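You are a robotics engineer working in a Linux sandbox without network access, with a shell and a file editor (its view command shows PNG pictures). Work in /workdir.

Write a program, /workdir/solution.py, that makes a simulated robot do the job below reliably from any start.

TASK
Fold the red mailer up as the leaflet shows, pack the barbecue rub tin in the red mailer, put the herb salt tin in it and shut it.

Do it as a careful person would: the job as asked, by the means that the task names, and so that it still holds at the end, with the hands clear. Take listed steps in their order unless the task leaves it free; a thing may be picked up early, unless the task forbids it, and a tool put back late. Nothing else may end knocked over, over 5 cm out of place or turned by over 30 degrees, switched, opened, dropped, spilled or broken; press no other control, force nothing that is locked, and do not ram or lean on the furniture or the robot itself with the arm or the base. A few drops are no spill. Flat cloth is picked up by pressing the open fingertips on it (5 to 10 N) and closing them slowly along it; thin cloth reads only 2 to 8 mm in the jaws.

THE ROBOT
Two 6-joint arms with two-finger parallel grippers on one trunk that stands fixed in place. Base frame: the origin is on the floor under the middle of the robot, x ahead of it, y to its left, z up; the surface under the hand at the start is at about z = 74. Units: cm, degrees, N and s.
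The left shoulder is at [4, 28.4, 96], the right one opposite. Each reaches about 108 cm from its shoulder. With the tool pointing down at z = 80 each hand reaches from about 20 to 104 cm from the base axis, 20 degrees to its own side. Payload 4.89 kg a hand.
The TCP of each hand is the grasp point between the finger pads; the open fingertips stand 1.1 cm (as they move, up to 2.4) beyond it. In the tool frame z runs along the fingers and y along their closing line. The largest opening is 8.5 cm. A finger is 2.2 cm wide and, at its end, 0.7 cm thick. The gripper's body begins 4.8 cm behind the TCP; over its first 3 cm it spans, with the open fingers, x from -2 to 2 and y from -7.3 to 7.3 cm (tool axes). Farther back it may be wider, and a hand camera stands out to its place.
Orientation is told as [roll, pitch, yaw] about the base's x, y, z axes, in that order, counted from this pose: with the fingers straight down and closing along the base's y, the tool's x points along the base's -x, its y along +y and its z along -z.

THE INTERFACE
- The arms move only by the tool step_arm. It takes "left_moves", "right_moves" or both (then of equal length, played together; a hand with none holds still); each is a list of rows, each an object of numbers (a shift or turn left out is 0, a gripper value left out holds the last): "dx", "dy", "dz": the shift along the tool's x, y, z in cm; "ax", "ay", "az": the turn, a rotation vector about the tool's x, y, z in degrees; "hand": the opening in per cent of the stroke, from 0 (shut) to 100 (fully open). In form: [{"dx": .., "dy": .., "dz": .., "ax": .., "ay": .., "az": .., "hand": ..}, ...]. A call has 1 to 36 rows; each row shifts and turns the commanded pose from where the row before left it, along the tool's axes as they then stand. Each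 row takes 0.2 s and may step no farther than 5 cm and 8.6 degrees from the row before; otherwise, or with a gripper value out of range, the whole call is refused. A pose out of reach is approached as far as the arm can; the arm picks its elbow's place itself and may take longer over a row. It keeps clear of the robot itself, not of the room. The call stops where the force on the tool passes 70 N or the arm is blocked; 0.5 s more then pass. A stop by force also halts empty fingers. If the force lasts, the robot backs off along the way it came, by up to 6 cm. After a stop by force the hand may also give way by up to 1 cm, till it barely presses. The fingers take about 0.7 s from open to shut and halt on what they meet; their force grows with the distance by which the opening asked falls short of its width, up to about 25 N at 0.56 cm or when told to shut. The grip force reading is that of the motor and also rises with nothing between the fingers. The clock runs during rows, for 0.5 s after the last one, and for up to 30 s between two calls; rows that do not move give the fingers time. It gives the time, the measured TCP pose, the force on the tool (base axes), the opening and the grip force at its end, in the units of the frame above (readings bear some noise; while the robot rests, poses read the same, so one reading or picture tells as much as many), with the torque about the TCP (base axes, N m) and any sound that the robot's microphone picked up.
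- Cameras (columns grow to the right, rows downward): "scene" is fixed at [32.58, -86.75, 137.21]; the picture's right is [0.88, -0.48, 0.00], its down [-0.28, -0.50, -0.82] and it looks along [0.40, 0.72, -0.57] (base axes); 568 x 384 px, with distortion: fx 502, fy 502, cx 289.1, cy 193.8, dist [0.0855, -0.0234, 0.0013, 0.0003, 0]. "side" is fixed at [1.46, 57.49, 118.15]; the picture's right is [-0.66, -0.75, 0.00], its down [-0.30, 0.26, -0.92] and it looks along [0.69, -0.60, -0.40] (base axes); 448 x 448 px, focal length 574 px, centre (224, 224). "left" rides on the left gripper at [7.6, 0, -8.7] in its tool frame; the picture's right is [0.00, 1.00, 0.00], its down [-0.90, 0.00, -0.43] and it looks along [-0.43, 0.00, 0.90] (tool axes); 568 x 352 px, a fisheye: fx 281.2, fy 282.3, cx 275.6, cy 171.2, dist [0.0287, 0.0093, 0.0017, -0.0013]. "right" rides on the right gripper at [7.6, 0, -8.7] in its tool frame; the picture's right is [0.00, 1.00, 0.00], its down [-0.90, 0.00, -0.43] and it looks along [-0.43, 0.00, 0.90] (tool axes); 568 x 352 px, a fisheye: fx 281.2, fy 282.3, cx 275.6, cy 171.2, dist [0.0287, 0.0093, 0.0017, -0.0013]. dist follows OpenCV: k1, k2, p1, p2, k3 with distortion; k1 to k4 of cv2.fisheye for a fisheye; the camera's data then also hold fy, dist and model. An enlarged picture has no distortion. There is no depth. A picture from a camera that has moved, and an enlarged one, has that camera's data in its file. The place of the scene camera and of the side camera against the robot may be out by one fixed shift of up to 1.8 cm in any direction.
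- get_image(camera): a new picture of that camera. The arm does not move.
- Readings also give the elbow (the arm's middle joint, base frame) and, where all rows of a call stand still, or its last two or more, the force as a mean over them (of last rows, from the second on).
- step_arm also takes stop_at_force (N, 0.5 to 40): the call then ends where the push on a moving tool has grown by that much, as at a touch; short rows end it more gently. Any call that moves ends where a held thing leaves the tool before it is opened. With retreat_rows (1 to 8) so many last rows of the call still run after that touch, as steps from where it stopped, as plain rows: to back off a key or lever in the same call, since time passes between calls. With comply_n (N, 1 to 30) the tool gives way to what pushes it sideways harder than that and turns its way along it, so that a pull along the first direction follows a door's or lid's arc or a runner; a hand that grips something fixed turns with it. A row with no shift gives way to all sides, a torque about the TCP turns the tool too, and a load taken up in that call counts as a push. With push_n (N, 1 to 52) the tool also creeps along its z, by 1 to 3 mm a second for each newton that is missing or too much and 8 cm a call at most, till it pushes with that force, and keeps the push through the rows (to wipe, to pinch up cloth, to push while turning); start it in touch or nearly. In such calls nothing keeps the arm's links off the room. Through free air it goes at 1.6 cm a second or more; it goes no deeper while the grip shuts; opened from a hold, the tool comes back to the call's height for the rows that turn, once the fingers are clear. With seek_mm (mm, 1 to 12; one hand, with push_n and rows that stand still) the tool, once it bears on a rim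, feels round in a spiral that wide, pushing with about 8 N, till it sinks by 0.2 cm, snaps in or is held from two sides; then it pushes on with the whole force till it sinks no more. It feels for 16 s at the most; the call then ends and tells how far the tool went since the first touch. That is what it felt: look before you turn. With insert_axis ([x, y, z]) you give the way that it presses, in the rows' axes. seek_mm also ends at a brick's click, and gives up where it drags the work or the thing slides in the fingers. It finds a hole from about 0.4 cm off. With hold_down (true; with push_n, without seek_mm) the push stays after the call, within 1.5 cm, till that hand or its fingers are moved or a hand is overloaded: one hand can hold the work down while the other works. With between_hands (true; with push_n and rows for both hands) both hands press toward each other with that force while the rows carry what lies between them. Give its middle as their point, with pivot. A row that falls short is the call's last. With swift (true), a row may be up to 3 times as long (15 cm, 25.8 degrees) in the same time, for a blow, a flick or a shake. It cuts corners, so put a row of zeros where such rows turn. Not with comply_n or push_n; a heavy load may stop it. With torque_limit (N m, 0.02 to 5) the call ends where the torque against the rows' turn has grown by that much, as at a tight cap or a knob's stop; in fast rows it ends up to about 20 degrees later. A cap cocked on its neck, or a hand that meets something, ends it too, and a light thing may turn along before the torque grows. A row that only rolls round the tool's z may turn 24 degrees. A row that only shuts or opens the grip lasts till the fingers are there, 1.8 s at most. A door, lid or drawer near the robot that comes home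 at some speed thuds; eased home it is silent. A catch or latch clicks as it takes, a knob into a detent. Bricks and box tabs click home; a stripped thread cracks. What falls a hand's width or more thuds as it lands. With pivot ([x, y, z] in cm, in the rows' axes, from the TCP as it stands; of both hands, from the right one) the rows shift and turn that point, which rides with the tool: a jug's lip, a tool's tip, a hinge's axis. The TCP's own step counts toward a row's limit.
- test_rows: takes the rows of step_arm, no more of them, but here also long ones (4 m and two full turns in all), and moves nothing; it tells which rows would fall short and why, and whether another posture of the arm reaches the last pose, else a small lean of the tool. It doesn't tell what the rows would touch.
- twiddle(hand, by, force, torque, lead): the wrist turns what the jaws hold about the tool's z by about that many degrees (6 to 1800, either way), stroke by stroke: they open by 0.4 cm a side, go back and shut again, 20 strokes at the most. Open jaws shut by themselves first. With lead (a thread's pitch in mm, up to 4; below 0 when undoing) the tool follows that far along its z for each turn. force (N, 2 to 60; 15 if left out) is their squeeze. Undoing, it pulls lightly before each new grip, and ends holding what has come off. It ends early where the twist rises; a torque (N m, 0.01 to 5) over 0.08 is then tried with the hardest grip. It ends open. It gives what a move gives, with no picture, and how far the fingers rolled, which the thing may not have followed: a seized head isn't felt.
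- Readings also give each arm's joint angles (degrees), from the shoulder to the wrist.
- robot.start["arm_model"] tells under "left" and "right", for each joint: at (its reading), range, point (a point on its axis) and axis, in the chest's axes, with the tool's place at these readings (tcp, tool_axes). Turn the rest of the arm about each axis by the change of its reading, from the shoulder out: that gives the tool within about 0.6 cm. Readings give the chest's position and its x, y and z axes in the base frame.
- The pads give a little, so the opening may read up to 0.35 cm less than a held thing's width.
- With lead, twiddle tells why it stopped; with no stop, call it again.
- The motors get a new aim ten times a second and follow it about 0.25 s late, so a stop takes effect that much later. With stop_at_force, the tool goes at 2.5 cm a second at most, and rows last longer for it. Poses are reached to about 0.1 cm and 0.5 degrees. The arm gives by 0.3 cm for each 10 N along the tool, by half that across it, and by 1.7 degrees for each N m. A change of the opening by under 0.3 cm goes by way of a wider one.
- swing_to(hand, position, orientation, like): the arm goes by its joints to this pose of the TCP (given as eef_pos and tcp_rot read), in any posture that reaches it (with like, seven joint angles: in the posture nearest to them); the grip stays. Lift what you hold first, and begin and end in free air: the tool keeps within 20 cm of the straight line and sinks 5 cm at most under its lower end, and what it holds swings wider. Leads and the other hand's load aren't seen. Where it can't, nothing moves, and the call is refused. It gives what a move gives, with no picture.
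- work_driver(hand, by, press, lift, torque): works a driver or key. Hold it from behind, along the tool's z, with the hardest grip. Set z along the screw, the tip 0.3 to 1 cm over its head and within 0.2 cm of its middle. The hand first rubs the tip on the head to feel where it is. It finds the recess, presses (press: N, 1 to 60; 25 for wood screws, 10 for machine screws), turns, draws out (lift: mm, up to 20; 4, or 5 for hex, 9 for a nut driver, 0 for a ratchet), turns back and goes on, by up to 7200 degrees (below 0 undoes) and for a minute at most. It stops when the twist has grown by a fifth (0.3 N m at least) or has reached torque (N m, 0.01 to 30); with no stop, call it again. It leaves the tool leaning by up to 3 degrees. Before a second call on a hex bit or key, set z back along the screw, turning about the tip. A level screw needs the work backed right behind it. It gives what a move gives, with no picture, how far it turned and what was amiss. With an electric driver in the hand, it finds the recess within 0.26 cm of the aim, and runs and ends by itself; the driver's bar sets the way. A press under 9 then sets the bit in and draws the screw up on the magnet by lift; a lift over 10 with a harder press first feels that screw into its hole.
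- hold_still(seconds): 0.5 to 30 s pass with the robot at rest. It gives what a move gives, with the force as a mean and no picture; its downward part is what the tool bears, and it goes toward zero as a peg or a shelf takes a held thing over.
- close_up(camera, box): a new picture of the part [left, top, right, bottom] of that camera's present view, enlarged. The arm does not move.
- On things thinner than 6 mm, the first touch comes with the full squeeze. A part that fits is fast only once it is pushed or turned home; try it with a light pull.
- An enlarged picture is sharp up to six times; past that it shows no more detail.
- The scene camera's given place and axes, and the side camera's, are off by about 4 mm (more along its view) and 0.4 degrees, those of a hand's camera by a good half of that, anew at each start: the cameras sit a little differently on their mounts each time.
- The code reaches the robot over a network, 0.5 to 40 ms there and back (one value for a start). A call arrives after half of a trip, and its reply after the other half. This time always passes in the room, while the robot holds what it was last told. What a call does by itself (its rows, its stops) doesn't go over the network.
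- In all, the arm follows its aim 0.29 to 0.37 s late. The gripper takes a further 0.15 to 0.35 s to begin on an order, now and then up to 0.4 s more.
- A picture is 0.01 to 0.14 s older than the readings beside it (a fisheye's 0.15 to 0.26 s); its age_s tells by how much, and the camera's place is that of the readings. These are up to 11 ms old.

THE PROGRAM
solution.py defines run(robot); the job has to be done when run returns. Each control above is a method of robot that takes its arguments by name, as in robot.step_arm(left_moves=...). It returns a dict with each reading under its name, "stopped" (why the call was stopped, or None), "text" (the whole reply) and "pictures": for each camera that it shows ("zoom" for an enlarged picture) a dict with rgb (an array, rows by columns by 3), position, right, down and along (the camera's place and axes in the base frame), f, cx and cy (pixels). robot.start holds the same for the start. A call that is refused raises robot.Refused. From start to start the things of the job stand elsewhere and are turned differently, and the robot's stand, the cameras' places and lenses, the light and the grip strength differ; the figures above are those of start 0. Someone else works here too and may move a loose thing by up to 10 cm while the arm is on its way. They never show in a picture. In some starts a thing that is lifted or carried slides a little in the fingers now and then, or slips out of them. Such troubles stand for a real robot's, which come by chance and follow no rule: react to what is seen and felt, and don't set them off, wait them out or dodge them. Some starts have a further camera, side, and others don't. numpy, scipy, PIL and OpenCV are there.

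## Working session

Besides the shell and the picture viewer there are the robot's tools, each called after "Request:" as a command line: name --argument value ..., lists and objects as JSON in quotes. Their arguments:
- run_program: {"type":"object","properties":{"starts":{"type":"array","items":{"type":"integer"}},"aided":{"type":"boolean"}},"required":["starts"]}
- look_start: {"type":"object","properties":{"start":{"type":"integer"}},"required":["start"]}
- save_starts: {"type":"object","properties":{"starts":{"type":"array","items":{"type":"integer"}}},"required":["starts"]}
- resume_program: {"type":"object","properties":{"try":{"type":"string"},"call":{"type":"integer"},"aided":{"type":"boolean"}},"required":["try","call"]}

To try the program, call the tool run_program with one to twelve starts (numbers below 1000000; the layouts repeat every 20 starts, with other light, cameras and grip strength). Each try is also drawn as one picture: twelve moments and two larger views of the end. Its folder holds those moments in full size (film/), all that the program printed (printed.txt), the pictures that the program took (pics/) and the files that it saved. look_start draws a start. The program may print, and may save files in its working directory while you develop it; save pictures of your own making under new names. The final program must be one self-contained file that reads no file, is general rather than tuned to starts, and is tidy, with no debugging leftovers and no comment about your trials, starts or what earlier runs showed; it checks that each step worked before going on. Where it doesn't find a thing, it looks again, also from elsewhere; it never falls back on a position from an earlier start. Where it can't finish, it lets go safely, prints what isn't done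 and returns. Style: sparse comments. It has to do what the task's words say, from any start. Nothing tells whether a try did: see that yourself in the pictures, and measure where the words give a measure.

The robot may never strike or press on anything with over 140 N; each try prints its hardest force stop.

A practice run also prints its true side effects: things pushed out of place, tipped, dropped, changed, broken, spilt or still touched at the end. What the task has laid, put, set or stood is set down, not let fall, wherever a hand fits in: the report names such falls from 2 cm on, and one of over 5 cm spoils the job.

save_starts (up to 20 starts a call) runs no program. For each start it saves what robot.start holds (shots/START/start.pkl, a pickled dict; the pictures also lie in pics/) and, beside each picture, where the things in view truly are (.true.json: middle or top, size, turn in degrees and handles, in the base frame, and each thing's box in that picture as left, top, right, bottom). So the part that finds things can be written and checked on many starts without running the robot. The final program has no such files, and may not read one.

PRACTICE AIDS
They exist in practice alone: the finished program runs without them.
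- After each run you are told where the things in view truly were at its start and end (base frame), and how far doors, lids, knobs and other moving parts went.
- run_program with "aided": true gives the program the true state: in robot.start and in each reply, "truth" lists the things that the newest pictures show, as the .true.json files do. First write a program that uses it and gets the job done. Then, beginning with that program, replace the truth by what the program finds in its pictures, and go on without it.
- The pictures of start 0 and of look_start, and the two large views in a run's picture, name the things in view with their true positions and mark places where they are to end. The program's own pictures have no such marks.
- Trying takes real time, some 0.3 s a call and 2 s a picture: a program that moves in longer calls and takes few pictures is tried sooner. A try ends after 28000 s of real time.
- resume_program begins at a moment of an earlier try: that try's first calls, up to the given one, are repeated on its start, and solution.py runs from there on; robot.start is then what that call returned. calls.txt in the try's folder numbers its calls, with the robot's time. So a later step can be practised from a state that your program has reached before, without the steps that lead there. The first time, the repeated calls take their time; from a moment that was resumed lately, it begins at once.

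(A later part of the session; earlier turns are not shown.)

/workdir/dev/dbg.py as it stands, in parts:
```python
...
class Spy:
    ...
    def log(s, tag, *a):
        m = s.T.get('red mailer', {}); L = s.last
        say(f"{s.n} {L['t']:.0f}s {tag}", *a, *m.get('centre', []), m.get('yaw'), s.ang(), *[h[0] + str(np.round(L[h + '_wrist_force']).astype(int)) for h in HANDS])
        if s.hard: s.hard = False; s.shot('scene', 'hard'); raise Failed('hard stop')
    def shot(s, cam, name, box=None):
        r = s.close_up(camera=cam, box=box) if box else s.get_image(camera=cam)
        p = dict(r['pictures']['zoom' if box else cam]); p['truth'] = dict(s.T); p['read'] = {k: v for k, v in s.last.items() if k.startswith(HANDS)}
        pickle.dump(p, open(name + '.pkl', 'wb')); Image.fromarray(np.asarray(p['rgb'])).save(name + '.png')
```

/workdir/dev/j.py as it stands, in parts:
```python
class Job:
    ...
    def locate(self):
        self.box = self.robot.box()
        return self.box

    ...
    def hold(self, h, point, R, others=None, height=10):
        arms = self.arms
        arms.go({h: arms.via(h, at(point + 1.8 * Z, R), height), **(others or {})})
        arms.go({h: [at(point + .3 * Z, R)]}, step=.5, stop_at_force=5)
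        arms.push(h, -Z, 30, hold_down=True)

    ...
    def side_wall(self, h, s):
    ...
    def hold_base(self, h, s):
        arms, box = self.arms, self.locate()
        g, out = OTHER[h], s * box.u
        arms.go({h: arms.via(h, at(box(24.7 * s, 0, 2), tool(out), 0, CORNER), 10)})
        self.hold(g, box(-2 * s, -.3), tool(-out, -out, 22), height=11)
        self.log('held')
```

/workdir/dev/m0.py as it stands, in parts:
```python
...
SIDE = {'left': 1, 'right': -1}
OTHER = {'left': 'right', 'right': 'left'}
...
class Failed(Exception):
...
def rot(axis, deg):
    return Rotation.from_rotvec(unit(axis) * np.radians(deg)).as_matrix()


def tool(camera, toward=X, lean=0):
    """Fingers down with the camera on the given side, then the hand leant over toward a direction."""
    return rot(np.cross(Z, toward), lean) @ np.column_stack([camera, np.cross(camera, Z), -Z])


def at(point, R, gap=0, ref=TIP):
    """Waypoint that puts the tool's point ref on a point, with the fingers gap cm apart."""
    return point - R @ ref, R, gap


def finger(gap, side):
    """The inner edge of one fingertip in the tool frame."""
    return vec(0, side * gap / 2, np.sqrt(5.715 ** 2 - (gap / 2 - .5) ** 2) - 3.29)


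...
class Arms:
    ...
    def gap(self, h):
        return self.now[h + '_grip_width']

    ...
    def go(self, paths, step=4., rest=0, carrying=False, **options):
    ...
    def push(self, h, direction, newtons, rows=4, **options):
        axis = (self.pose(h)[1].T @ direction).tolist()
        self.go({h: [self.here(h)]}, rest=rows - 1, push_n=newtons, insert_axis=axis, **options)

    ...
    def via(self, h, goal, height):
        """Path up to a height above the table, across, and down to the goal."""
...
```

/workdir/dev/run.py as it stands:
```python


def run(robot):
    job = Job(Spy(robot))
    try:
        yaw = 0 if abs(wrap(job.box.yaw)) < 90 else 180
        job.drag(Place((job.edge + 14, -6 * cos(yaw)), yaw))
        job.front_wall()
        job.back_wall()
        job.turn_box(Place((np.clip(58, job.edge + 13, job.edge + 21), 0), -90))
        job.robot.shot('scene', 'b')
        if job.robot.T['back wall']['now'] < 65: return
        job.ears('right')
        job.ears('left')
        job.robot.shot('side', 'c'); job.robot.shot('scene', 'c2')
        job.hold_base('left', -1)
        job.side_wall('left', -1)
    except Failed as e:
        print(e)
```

```bash
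cd /workdir && ls && cat dev/mk.sh && cat dev/m0.py
```

```text
dev
pics
runs
shots
solution.py
start0
cd /workdir; cat dev/m0.py dev/dbg.py dev/j.py dev/run.py > solution.py; python3 -c "import solution"; date
import re

import cv2
import numpy as np
from scipy.spatial.transform import Rotation

X, Y, Z = np.eye(3)
TABLE = 74.0
HANDS = ('left', 'right')
SIDE = {'left': 1, 'right': -1}
OTHER = {'left': 'right', 'right': 'left'}
STROKE = 8.5
TIP = np.array([0, 0, 2.4])
CORNER = np.array([-1.1, 0, 2.4])


class Failed(Exception):
    pass


def vec(*a):
    return np.array(a, float)


def unit(v):
    return v / np.linalg.norm(v)


def sin(a):
    return np.sin(np.radians(a))


def cos(a):
    return np.cos(np.radians(a))


def wrap(a):
    return (a + 180) % 360 - 180


def rot(axis, deg):
    return Rotation.from_rotvec(unit(axis) * np.radians(deg)).as_matrix()


def tool(camera, toward=X, lean=0):
    """Fingers down with the camera on the given side, then the hand leant over toward a direction."""
    return rot(np.cross(Z, toward), lean) @ np.column_stack([camera, np.cross(camera, Z), -Z])


def at(point, R, gap=0, ref=TIP):
    """Waypoint that puts the tool's point ref on a point, with the fingers gap cm apart."""
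    return point - R @ ref, R, gap


def finger(gap, side):
    """The inner edge of one fingertip in the tool frame."""
    return vec(0, side * gap / 2, np.sqrt(5.715 ** 2 - (gap / 2 - .5) ** 2) - 3.29)


def touching(point, normal, R):
    """Waypoint that sets the shut fingertips on a card whose middle plane runs through the point."""
    return at(point + normal * (.14 + 1.1 * abs(R[:, 0] @ normal) + .7 * abs(R[:, 1] @ normal)), R)


class Place:
    def __init__(self, xy, yaw):
        self.c = vec(xy[0], xy[1], TABLE)
        self.yaw = yaw
        self.R = rot(Z, yaw)
        self.u, self.v = self.R[:, 0], self.R[:, 1]

    def __call__(self, u, v, z=0):
        return self.c + self.R @ vec(u, v, z)

    def local(self, p):
        return (p - self.c) @ self.R


class Arms:
    def __init__(self, robot):
        self.robot = robot
        self.now = robot.start
        self.aim = {h: self.pose(h) for h in HANDS}

    def pose(self, h):
        R = Rotation.from_euler('xyz', self.now[h + '_tcp_rot'], degrees=True).as_matrix()
        return vec(*self.now[h + '_eef_pos']), R @ np.diag([-1., 1, -1])

    def point(self, h, ref=TIP):
        p, R = self.pose(h)
        return p + R @ ref

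    def force(self, h):
        return vec(*self.now[h + '_wrist_force'])

    def gap(self, h):
        return self.now[h + '_grip_width']

    def rows(self, h, path, step):
        """Rows that follow the waypoints, each with the number of the waypoint it leads to."""
        rows = []
        p0, R0 = self.aim[h]
        for k, (p, R, gap) in enumerate(path):
            turn = Rotation.from_matrix(R0.T @ R).as_rotvec()
            n = int(max(1, np.ceil(np.linalg.norm(p - p0) / step), np.ceil(np.degrees(np.linalg.norm(turn)) / 8)))
            for _ in range(n):
                values = np.r_[R0.T @ (p - p0) / n, np.degrees(turn) / n]
                row = dict(zip(('dx', 'dy', 'dz', 'ax', 'ay', 'az'), values.tolist()))
                if gap is not None:
                    row['hand'] = float(np.clip(100 * gap / STROKE, 0, 100))
                rows.append((k, row))
                R0 = R0 @ Rotation.from_rotvec(turn / n).as_matrix()
            p0, R0 = p, R
        return rows

    def go(self, paths, step=4., rest=0, carrying=False, **options):
        rows = {h: self.rows(h, path, step) for h, path in paths.items()}
        n = max(map(len, rows.values())) + rest
        for h, path in paths.items():
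            rows[h] += [(len(path) - 1, {})] * (n - len(rows[h]))
        for i in range(0, n, 36):
            self.now = self.robot.step_arm(**{h + '_moves': [row for _, row in rows[h][i:i + 36]] for h in rows}, **options)
            stop = self.now['stopped']
            if stop:
                break
        for h, path in paths.items():
            self.settle(h, *path[-1][:2], bool(stop) or 'push_n' in options)
        if stop and 'left the tool' in stop and not carrying:
            row = re.search(r'row (\d+)', stop)
            i = min(n - 1, i + (int(row.group(1)) - 1 if row else 0))
            return self.go({h: path[rows[h][i][0]:] for h, path in paths.items()}, step, rest, True, **options)
        return not stop

    def settle(self, h, goal, R_goal, yielded):
        """Estimates the commanded pose that the next rows will start from."""
        p, R = self.pose(h)
        F = self.force(h)
        if np.linalg.norm(F) > 2.5:
            p = p - .015 * (F + R[:, 2] * (F @ R[:, 2]))
        if yielded or np.linalg.norm(goal - p) > .5:
            self.aim[h] = p, R
        else:
            trust = min(.9, .25 + np.linalg.norm(goal - self.aim[h][0]) / 15)
            error = Rotation.from_matrix(R_goal.T @ R).as_rotvec()
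            self.aim[h] = goal + trust * (p - goal), R_goal @ Rotation.from_rotvec(.3 * error).as_matrix()

    def push(self, h, direction, newtons, rows=4, **options):
        axis = (self.pose(h)[1].T @ direction).tolist()
        self.go({h: [self.here(h)]}, rest=rows - 1, push_n=newtons, insert_axis=axis, **options)

    def wait(self, seconds):
        self.now = self.robot.hold_still(seconds=seconds)

    def here(self, h, shift=0, gap=None):
        p, R = self.aim[h]
        return p + shift, R, gap

    def via(self, h, goal, height):
        """Path up to a height above the table, across, and down to the goal."""
        p, R = self.aim[h]
        top = lambda q: vec(q[0], q[1], max(q[2], TABLE + height))
        path = [(top(p), R, None)]
        heading = [np.degrees(np.arctan2(*self.camera_side(r)[1::-1])) for r in (R, goal[1])]
        a, b = (wrap(t - 180) for t in heading)
        if abs(a - b) > 120:
            mid = (a + b) / 2 + 180
            path.append((top((p + goal[0]) / 2), tool(vec(cos(mid), sin(mid), 0)), None))
        return path + [(top(goal[0]), goal[1], goal[2]), goal]

    @staticmethod
    def camera_side(R):
        z = R[:, 2]
        return R[:, 0] - (z - Z) * R[2, 0] / (z[2] - 1)
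```

```bash
cd /workdir && cat dev/dbg.py && cat dev/j.py && cat dev/run.py
```

```text
import pickle
from PIL import Image
np.set_printoptions(precision=2, suppress=True, linewidth=150)
EDGES = {(63.5,-1.7):46,(69.5,-5.7):46,(51.5,11.4):32,(55.0,-6.8):36,(72.6,-1.7):52,(71.4,11.7):45,(76.0,-17.8):52,(61.4,7.2):46,(61.3,6.5):46,(60.4,-10.9):46,(58.4,-8.5):42,(65.9,5.4):44,(64.1,4.4):46,(62.6,-5.7):40,(58.7,15.0):40,(57.6,13.2):39.5,(61.2,-2.6):36,(55.4,-6.6):34,(62.6,5.1):35,(76.3,-1.4):52}
LOG = open('log.txt', 'w')
def say(*a):
    print(*a, file=LOG, flush=True)
class Spy:
    def __init__(s, robot):
        s.r = robot; s.T = {}; s.start = robot.start; s.Refused = robot.Refused; s.n = 0; s.hard = False; s.last = robot.start; s.note(robot.start)
    def note(s, r):
        for t in r.get('truth') or []: s.T[t['name'].replace('red mailer ', '')] = t
        if 'left_eef_pos' in r: s.last = r
        if r.get('stopped') and 'as was asked' not in r['stopped']: say('  !', s.n, r['stopped'][:110]); s.hard = s.hard or 'limit' in r['stopped']
        for w in ('click', 'thud', 'short'):
            i = r.get('text', '').find(w)
            if i >= 0: say('  *', s.n, r['text'][max(0, i-60):i+60].replace('\n', ' '))
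        return r
    def __getattr__(s, k):
        def f(**kw):
            s.n += 1
            return s.note(getattr(s.r, k)(**kw))
        return f
    def ang(s):
        return ' '.join(f"{''.join(w[0] for w in k.split())}{'g' if 'wing' in k else ''}={t['now']:.0f}" for k, t in sorted(s.T.items()) if 'now' in t and abs(t['now']) > 1.4)
    def box(s):
        m = s.T['red mailer']; return Place(m['centre'], m['yaw'])
    def log(s, tag, *a):
        m = s.T.get('red mailer', {}); L = s.last
        say(f"{s.n} {L['t']:.0f}s {tag}", *a, *m.get('centre', []), m.get('yaw'), s.ang(), *[h[0] + str(np.round(L[h + '_wrist_force']).astype(int)) for h in HANDS])
        if s.hard: s.hard = False; s.shot('scene', 'hard'); raise Failed('hard stop')
    def shot(s, cam, name, box=None):
        r = s.close_up(camera=cam, box=box) if box else s.get_image(camera=cam)
        p = dict(r['pictures']['zoom' if box else cam]); p['truth'] = dict(s.T); p['read'] = {k: v for k, v in s.last.items() if k.startswith(HANDS)}
        pickle.dump(p, open(name + '.pkl', 'wb')); Image.fromarray(np.asarray(p['rgb'])).save(name + '.png')


class Job:
    def __init__(self, robot):
        self.robot = robot
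        self.arms = Arms(robot)
        self.log = robot.log
        self.box = robot.box()
        self.edge = EDGES.get(tuple(robot.T['red mailer']['centre'][:2]), 40)

    def locate(self):
        self.box = self.robot.box()
        return self.box

    def drag(self, goal):
        arms = self.arms
        for _ in range(6):
            box = self.locate()
            turn, shift = wrap(goal.yaw - box.yaw), goal.c - box.c
            if abs(turn) < 7 and abs(shift[0]) < 2 and abs(shift[1]) < 3.5:
                return
            turn, shift = np.clip(1.45 * turn, -80, 80), 1.4 * shift
            shift *= min(1, 16 / np.linalg.norm(shift))
            start = box(0, 2.5)
            travel = box.c + shift + rot(Z, turn) @ (start - box.c) - start

            def press(h, t, z):
                out = SIDE[h] * rot(Z, (t - .5) * turn) @ Y
                return at(start + t * travel + 11.5 * out + z * Z, tool(SIDE[h] * np.cross(Z, out), out, 8))
            arms.go({h: arms.via(h, press(h, 0, 1.3), 6) for h in HANDS})
            arms.go({h: [press(h, 0, -.05)] for h in HANDS}, step=.5)
            n = int(max(abs(turn) / 5, np.linalg.norm(travel) / 1.5)) + 2
            arms.go({h: [press(h, t, -.05) for t in np.linspace(0, 1, n + 1)[1:]] for h in HANDS})
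            self.log('drag', goal.c, goal.yaw)
            arms.go({h: [arms.here(h, 3 * Z)] for h in HANDS})

    def hold(self, h, point, R, others=None, height=10):
        arms = self.arms
        arms.go({h: arms.via(h, at(point + 1.8 * Z, R), height), **(others or {})})
        arms.go({h: [at(point + .3 * Z, R)]}, step=.5, stop_at_force=5)
        arms.push(h, -Z, 30, hold_down=True)

    def let_go(self, h, length=12):
        self.arms.go({h: [self.arms.here(h, -length * self.arms.aim[h][1][:, 2])]})

    def pry(self, h, edge, out, radius, angle):
        """Raises a flat panel by the friction of the fingers' side on its edge."""
        arms = self.arms
        R = tool(out)
        arms.go({h: [at(edge + .45 * out + .5 * Z, R, 0, CORNER)]})
        arms.go({h: [at(edge + .35 * out + .02 * Z, R, 0, CORNER)]}, step=.3)
        arms.push(h, -out, 11)
        d, z = (arms.point(h, CORNER) - edge) @ out, arms.point(h, CORNER)[2] - TABLE
        p = arms.aim[h][0]
        arms.go({h: [(p + radius * (sin(a) * Z - (1 - cos(a)) * out), R, 0) for a in np.linspace(0, angle, 8)[1:]]}, stop_at_force=30)
        self.log(' arc %.2f %.2f' % (d, z))
        arms.go({h: [arms.here(h, (radius * (1 - cos(angle)) + 1.2) * out)]})

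    def on_wall(self, hinge, out, angle, lean, r=4.4):
        return touching(hinge + r * (cos(angle) * out + sin(angle) * Z), sin(angle) * out - cos(angle) * Z, tool(out, out, lean))

    def front_wall(self):
        arms, box = self.arms, self.locate()
        h = 'right' if box.v[1] > 0 else 'left'
        out = -box.v
        self.hold(OTHER[h], box(3, 2.5), tool(-out, -out, 30), {h: arms.via(h, at(box(3, -13, 2), tool(out), 0, CORNER), 6)}, 6)
        for _ in range(5):
            box = self.locate()
            self.pry(h, box(3, -11.95), out, 6.3, 50)
            if self.robot.T['front wall']['now'] > 12:
                break
        hinge = self.locate()(3, -5.66, .14)
        R = tool(out, out, 40)
        scoop = [at(hinge + d * out + z * Z, R, 0, CORNER) for d, z in ((7.3, 3), (7, 1.3), (5, 1.3))]
        arms.go({h: scoop + [self.on_wall(hinge, out, a, np.clip(150 - a, 20, 40)) for a in np.linspace(30, 140, 14)]})
        arms.wait(8)
        self.log('dwell')
        arms.go({h: [self.on_wall(hinge, out, a, 20) for a in (120, 100, 80, 60)]})
        self.log('front')

    def back_wall(self):
        arms, box = self.arms, self.locate()
        h = 'left' if box.v[1] > 0 else 'right'
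        g = OTHER[h]
        out = box.v
        far = np.sign(box.u[0])
        arms.go({h: arms.via(h, at(box(far, 29.7, 2), tool(out), 0, CORNER), 6)})
        self.hold(g, box(far, -2), tool(-out, -out, 18), height=11)
        for _ in range(5):
            box = self.locate()
            self.pry(h, box(far, 28.55), out, 5.6, 50)
            if 'tuck flap' not in self.robot.T: self.robot.shot(h, 'tuck')
            if self.robot.T['tuck flap']['now'] > 12:
                break
        box = self.locate()
        near = -far * box.u
        low = np.sign(tool(near)[:, 1] @ out)

        def grip(lid, tuck, r, gap, ref=TIP):
            point = box(-4 * far, 5.66, .14) + 17.2 * (cos(lid) * out + sin(lid) * Z) + r * (cos(tuck) * out + sin(tuck) * Z)
            return at(point, tool(near, out, 90 - tuck), gap, ref)
        R = tool(near, out, 50)
        under = [at(box(-4 * far, v, z), R, 3.5, finger(3.5, low)) for v, z in ((30, 3), (29.2, .75), (26.8, .75), (25.6, 1.6))]
        arms.go({h: under + [grip(0, 40, 2.6, 3.5)]})
        self.log('under')
        arms.go({h: [grip(0, 40, 2.6, 0)]}, rest=3)
        self.log('pinch', arms.gap(h))
        for a, b in ((0, 50), (50, 105)):
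            arms.go({h: [grip(t, 40 + .45 * t, 2.6, 0) for t in np.linspace(a, b, 8)[1:]]})
            self.log('taut')
        arms.wait(3)
        arms.go({h: [grip(t, 40 + .45 * t, 2.6, 0) for t in np.linspace(105, 58, 6)[1:]]})
        arms.go({h: [grip(58, 66, 2.6, 3)]}, rest=2)
        arms.go({h: [grip(58, 66, 8, 3), at(box(far, 27, 18), tool(near, out, 30)), at(box(far, 27, 8), tool(out, out, 44))]})
        self.log('free')
        hinge = self.locate()(far, 5.66, .14)
        R = tool(out, out, 44)
        arms.go({h: [at(box(far, 22, 2.2), R), at(box(far, 11, 2.2), R), self.on_wall(hinge, out, 50, 44)]}, step=2.5)
        self.log('slide')
        arms.go({h: [self.on_wall(hinge, out, a, np.clip(160 - a, 32, 44)) for a in np.linspace(50, 153, 13)[1:]]})
        self.log('over')
        arms.wait(8)
        self.log('dwell')
        arms.go({h: [self.on_wall(hinge, out, a, 44) for a in (120, 100, 80, 60)] + [at(box(far, 24, 4), R), at(box(far * -8, 28, 14), tool(near, out, 30))]})
        self.let_go(g)
        self.log('back')

    def turn_box(self, goal):
        arms, box = self.arms, self.locate()
        h = 'right' if box.v[1] > 0 else 'left'
        far = np.sign(box.u[0])
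        grip = lambda place, z, gap: at(place(0, -5.9, z), tool(-far * place.u), gap)
        arms.go({h: arms.via(h, grip(box, 3.2, 4), 11)})
        arms.go({h: [grip(box, 3.2, 0)]}, rest=3)
        self.log('pinch', arms.gap(h))
        turn = wrap(goal.yaw - box.yaw)
        arms.go({h: [grip(Place(box.c + t * (goal.c - box.c), box.yaw + t * turn), 3.2, 0) for t in np.linspace(0, 1, 16)[1:]]})
        arms.go({h: [grip(goal, 3.2, 3)]}, rest=2)
        arms.go({h: [grip(goal, 10, 3)]})
        self.log('turned', goal.c)

    def ear(self, h, s, end):
        arms, box = self.arms, self.locate()
        out, wall = s * box.u, end * box.v
        tilt = rot(np.cross(Z, wall), 2)

        def grip(a, gap, shift=0):
            along = cos(a) * out - sin(a) * wall
            point = box(10 * s, 5.66 * end, .14) + tilt @ (4 * along + 3 * Z)
            return at(point + shift, tilt @ tool(end * along, along, 22), gap)
        axis = grip(0, 0)[1][:, 2]
        arms.go({h: arms.via(h, grip(0, 4, .7 * wall - 5 * axis), 10) + [grip(0, 4, .7 * wall), grip(0, 3.4)]})
        arms.go({h: [grip(0, 0)]}, rest=3)
        self.log(' ear0', arms.gap(h))
        for a, b in ((0, 80), (80, 130), (130, 152)):
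            arms.go({h: [grip(t, 0) for t in np.linspace(a, b, int((b - a) / 7.5) + 2)[1:]]})
            self.log(' ear1')
        arms.wait(7)
        arms.go({h: [grip(t, 0) for t in np.linspace(152, 92, 9)[1:]]})
        arms.go({h: [grip(92, 2)]}, rest=2)
        self.let_go(h, 6)
        self.log('ear')

    def ears(self, h):
        arms, box = self.arms, self.locate()
        s = -SIDE[h]
        g, out = OTHER[h], s * box.u
        self.hold(g, box(-14 * s, 0), tool(-out, -out, 25), {h: arms.via(h, at(box(17 * s, 5, 10), tool(out, out, 22)), 11)}, 11)
        self.ear(h, s, 1)
        self.ear(h, s, -1)

    def side_wall(self, h, s):
        arms, box = self.arms, self.locate()
        out = s * box.u
        name = ('right' if s > 0 else 'left') + ' inner wall'
        for _ in range(5):
            box = self.locate()
            self.pry(h, box(23.5 * s, 0), out, 6.5, 58)
            if name not in self.robot.T: self.robot.shot(h, 'inner')
            if self.robot.T[name]['centre'][2] > 74.6:
                break
        self.log('pried')
        box = self.locate()
        low = np.sign(tool(-box.v)[:, 1] @ out)
        P = lambda u, z, lean, gap: at(box(u * s, 0, z), tool(-box.v, out, lean), gap, finger(gap, low))
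        arms.go({h: [P(25, 4, 45, 0), P(24.7, .75, 45, 0), P(22.3, .75, 45, 0), P(21, 2.5, 45, 0)]})
        self.log('under')
        for u, z in ((18.5, 6), (15, 8.3), (11, 9), (8.3, 8.8)):
            arms.go({h: [P(u, z, 45, 0)]}, step=2)
            self.log('raise')
        self.robot.shot('side' if s < 0 else 'scene', 'raise')
        arms.go({h: [P(12.5, 5.5, 50, 5.5)]}, rest=2)
        self.log('open')
        arms.go({h: [P(10.6, 4.3, 50, 5.5)]}, step=1)
        self.log('s1')
        self.robot.shot('side' if s < 0 else 'scene', 's1')
        for a in (25, 0):
            arms.go({h: [P(10.6, 4.3, a + 16, 5.5), P(10.6, 4.3, a + 8, 5.5), P(10.6, 4.3, a, 5.5)]})
            self.log('s2')
        self.robot.shot('side' if s < 0 else 'scene', 's2')
        R = tool(-box.v)
        arms.go({h: [at(box(8.8 * s, 0, 3.8), R, 5.5), at(box(9 * s, 0, 3.6), R, 3.5)]}, rest=2)
        self.log('s3')
        arms.go({h: [at(box(9.2 * s, 0, 2), R, 3.5)]}, step=1)
        self.log('s4')
        arms.go({h: [at(box(10 * s, 0, 2), R, 3.5), at(box(10 * s, 0, 2), R, 0)]}, rest=4)
        self.log('s5', arms.gap(h))
        self.robot.shot('side' if s < 0 else 'scene', 's5')
        arms.go({h: [at(box(10 * s, 0, 2), R, 3)]}, rest=2)
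        arms.go({h: [at(box(10 * s, 0, 11), R, 3)]})
        self.log('rolled')

    def hold_base(self, h, s):
        arms, box = self.arms, self.locate()
        g, out = OTHER[h], s * box.u
        arms.go({h: arms.via(h, at(box(24.7 * s, 0, 2), tool(out), 0, CORNER), 10)})
        self.hold(g, box(-2 * s, -.3), tool(-out, -out, 22), height=11)
        self.log('held')


def run(robot):
    job = Job(Spy(robot))
    try:
        yaw = 0 if abs(wrap(job.box.yaw)) < 90 else 180
        job.drag(Place((job.edge + 14, -6 * cos(yaw)), yaw))
        job.front_wall()
        job.back_wall()
        job.turn_box(Place((np.clip(58, job.edge + 13, job.edge + 21), 0), -90))
        job.robot.shot('scene', 'b')
        if job.robot.T['back wall']['now'] < 65: return
        job.ears('right')
        job.ears('left')
        job.robot.shot('side', 'c'); job.robot.shot('scene', 'c2')
        job.hold_base('left', -1)
        job.side_wall('left', -1)
    except Failed as e:
        print(e)
```

```bash
cd /workdir && ls runs | tail -12; for d in runs/021_*; do echo == $d; cat $d/log.txt; cat $d/calls.txt | tail -12; done
```

```text
013_start13
014_start13
015_start12
015_start5
015_start9
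016_start5
017_start9
018_start16
019_start12
020_start12
021_start12
021_start18
== runs/021_start12
  ! 3 stopped in row 11 (right hand): the force on the tool passed its limit at 70 N (the readings are from after th
3 7s drag [60. -6. 74.] 0 60.5 -3.6 74.2 -8.0  l[1 1 1] r[0 3 2]
1 2.8 s step_arm
2 4.0 s step_arm
3 6.7 s step_arm
4 6.7 s get_image
== runs/021_start18
3 7s drag [49.  6. 74.] 180 53.0 6.5 74.2 171.0  l[3 0 5] r[ 3 -2  8]
7 13s drag [49.  6. 74.] 180 50.0 6.1 74.2 175.0  l[ 5  2 10] r[2 1 9]
15 27s  arc -0.03 -0.03 50.0 6.1 74.1 175.0 fw=52 l[0 9 5] r[-4 -3 29]
18 41s dwell 50.0 6.1 74.1 175.0 fw=138 lfe=-7 rfe=-7 l[1 4 3] r[-5 -3 30]
19 43s front 50.0 6.1 74.1 175.0 fw=81 l[0 0 0] r[-5 -3 30]
  ! 27 stopped in row 5 (left hand): the force on the tool passed its limit at 70 N (the readings are from after the 
27 56s  arc -0.03 0.04 50.2 6.5 74.1 175.0 fw=81 l[0 1 4] r[0 0 0]
17 32.9 s step_arm
18 41.4 s hold_still
19 42.9 s step_arm
20 45.4 s step_arm
21 47.5 s step_arm
22 49.1 s step_arm
23 50.7 s step_arm
24 51.6 s step_arm
25 52.7 s step_arm
26 54.2 s step_arm
27 56.0 s step_arm
28 56.0 s get_image
```

```bash
cd /workdir && ls runs/021_start12 runs/021_start18; cat runs/021_start18/printed.txt; ls runs/021_start18/film; cat runs/019_start12/log.txt | cut -c1-170
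```

```text
runs/021_start12:
calls.txt
film
film.png
hard.pkl
hard.png
log.txt
pics
printed.txt
solution.py

runs/021_start18:
calls.txt
film
film.png
hard.pkl
hard.png
log.txt
pics
printed.txt
solution.py
hard stop
00_0s.png
01_7s.png
02_13s.png
03_19s.png
04_24s.png
05_33s.png
06_33s.png
07_41s.png
08_48s.png
09_53s.png
10_56s.png
11_56s.pngcat: runs/019_start12/log.txt: No such file or directory
```

View /workdir/runs/021_start18/film.png

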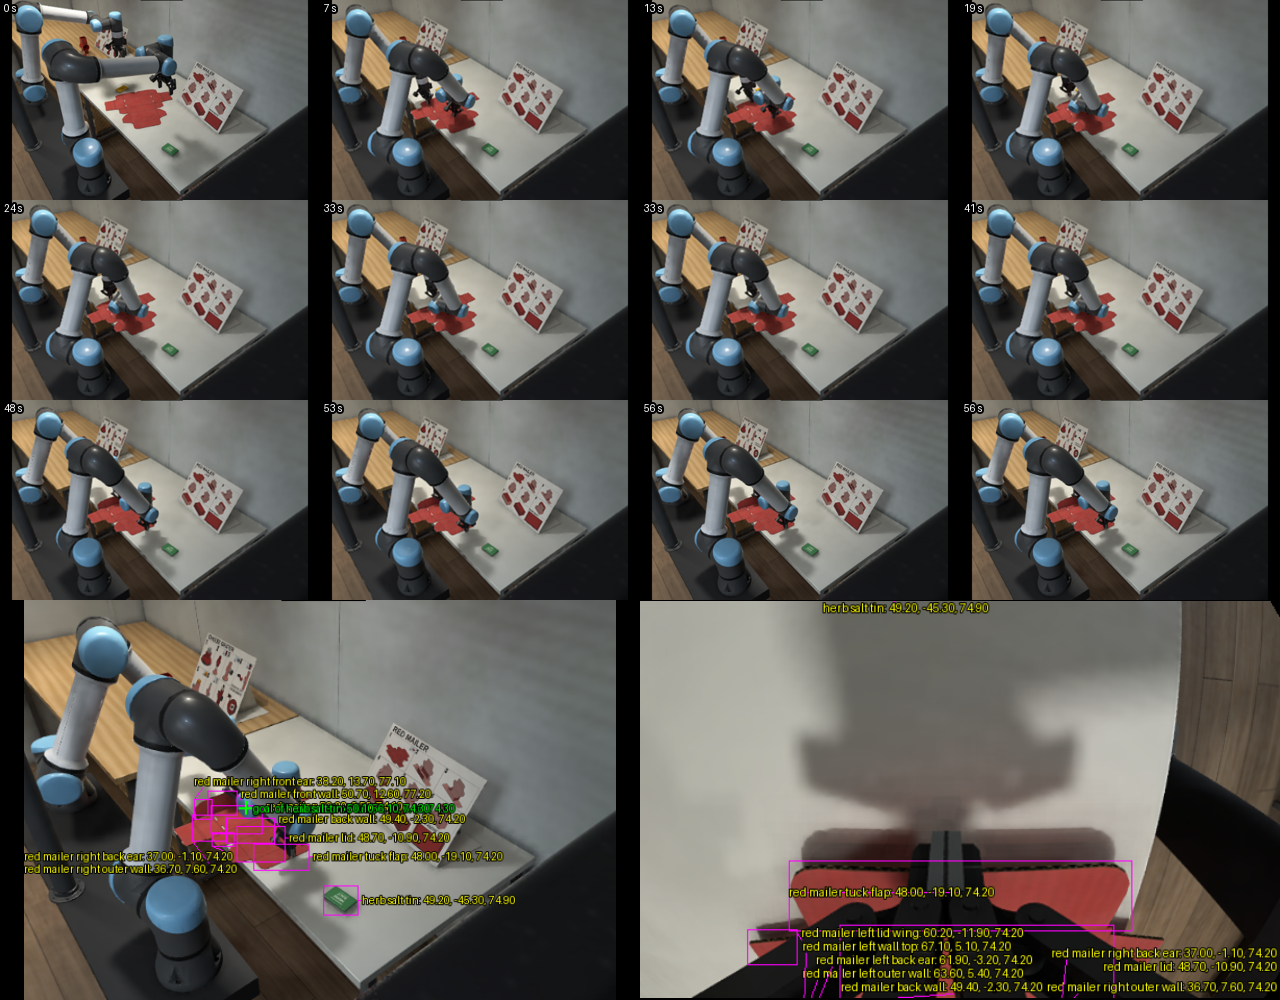

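View /workdir/runs/021_start12/film.png

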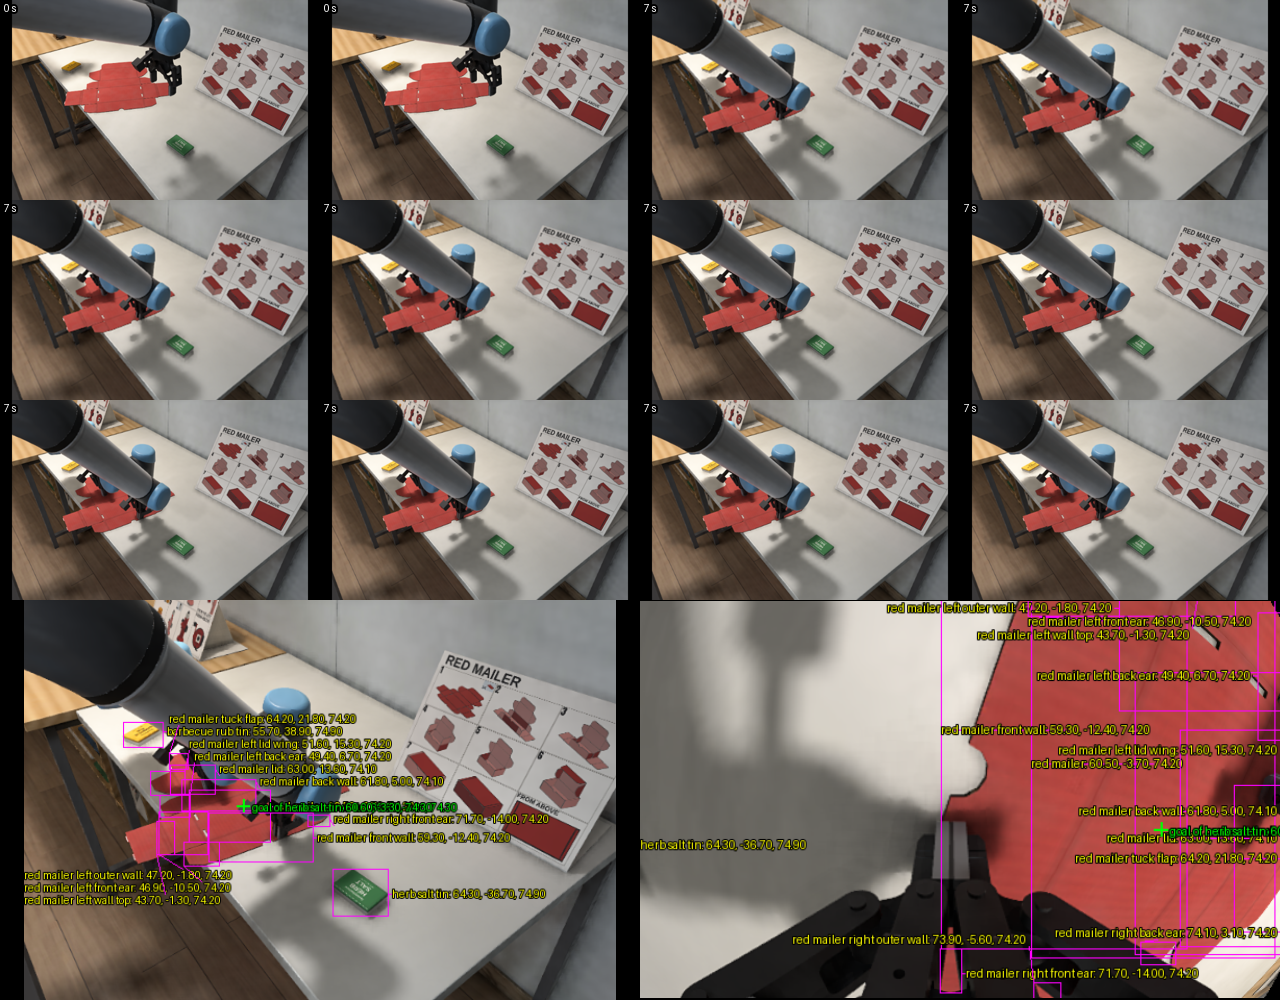

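```bash
cd /workdir && python3 - <<'E'
import re
s=open('dev/j.py').read()
s=s.replace("start = box(0, 2.5)\n","start = box(0, 8 * (box.v @ rot(Z, -turn / 2) @ Y) ** 2)\n")
s=s.replace("def hold(self, h, point, R, others=None, height=10):","def hold(self, h, point, R, others=None, height=10, newtons=25):")
s=s.replace("arms.push(h, -Z, 30, hold_down=True)","arms.push(h, -Z, newtons, hold_down=True)")
s=s.replace("""        self.hold(g, box(far, -2), tool(-out, -out, 18), height=11)
        for _ in range(5):""","""        self.hold(g, box(far, 14), tool(-out, -out, 30), height=11)
        for _ in range(5):""")
s=s.replace("""        box = self.locate()
        near = -far * box.u
        low""","""        box = self.locate()
        self.hold(g, box(far, -2), tool(-out, -out, 18), height=3, newtons=15)
        near = -far * box.u
        low""")
s=s.replace("11)}, 11)\n        self.ear","11)}, 11, 15)\n        self.ear")
a=s.index("    def side_wall"); b=s.index("        self.log('under')\n        for u, z in ((18.5")
s=s[:a]+'''    def side_wall(self, h):
        arms, box = self.arms, self.locate()
        s, g = -SIDE[h], OTHER[h]
        out = s * box.u
        low = np.sign(tool(-box.v)[:, 1] @ out)
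        P = lambda u, z, lean, gap: at(box(u * s, 0, z), tool(-box.v, out, lean), gap, finger(gap, low))

        def clamp(gap, tilt=0, back=0):
            T, pivot = rot(np.cross(out, Z), tilt), box(-10.33 * s, 0)
            R = tool(-out, -out, 25)
            return at(pivot + T @ (box(-3.5 * s, -5.8, 3) - pivot) - back * R[:, 2], T @ R, gap)
        arms.go({g: arms.via(g, clamp(4, 0, 5), 11) + [clamp(4)], h: arms.via(h, P(25.5, .75, 45, 0), 11)})
        arms.go({g: [clamp(0)]}, rest=3)
        self.log('clamp', arms.gap(g))
        arms.go({g: [clamp(0, 3), clamp(0, 6)]})
        self.log('tilt')
        self.robot.shot('side' if s < 0 else 'scene', 'tilt')
        arms.go({h: [P(21.5, .75, 45, 0), P(21, 2.5, 45, 0)]}, step=2)
        arms.go({g: [clamp(0, 3), clamp(0, 0)]})
'''+s[b:]
s=s[:s.index("    def hold_base")]
open('dev/j.py','w').write(s)
d=open('dev/dbg.py').read()
d=d.replace("        if s.hard: s.hard = False; s.shot('scene', 'hard'); raise Failed('hard stop')\n","")
open('dev/dbg.py','w').write(d)
r=open('dev/run.py').read()
r=r.replace("        job.hold_base('left', -1)\n        job.side_wall('left', -1)\n","        job.side_wall('left')\n")
open('dev/run.py','w').write(r)
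E
sh dev/mk.sh
```

```text
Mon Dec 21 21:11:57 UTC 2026
```

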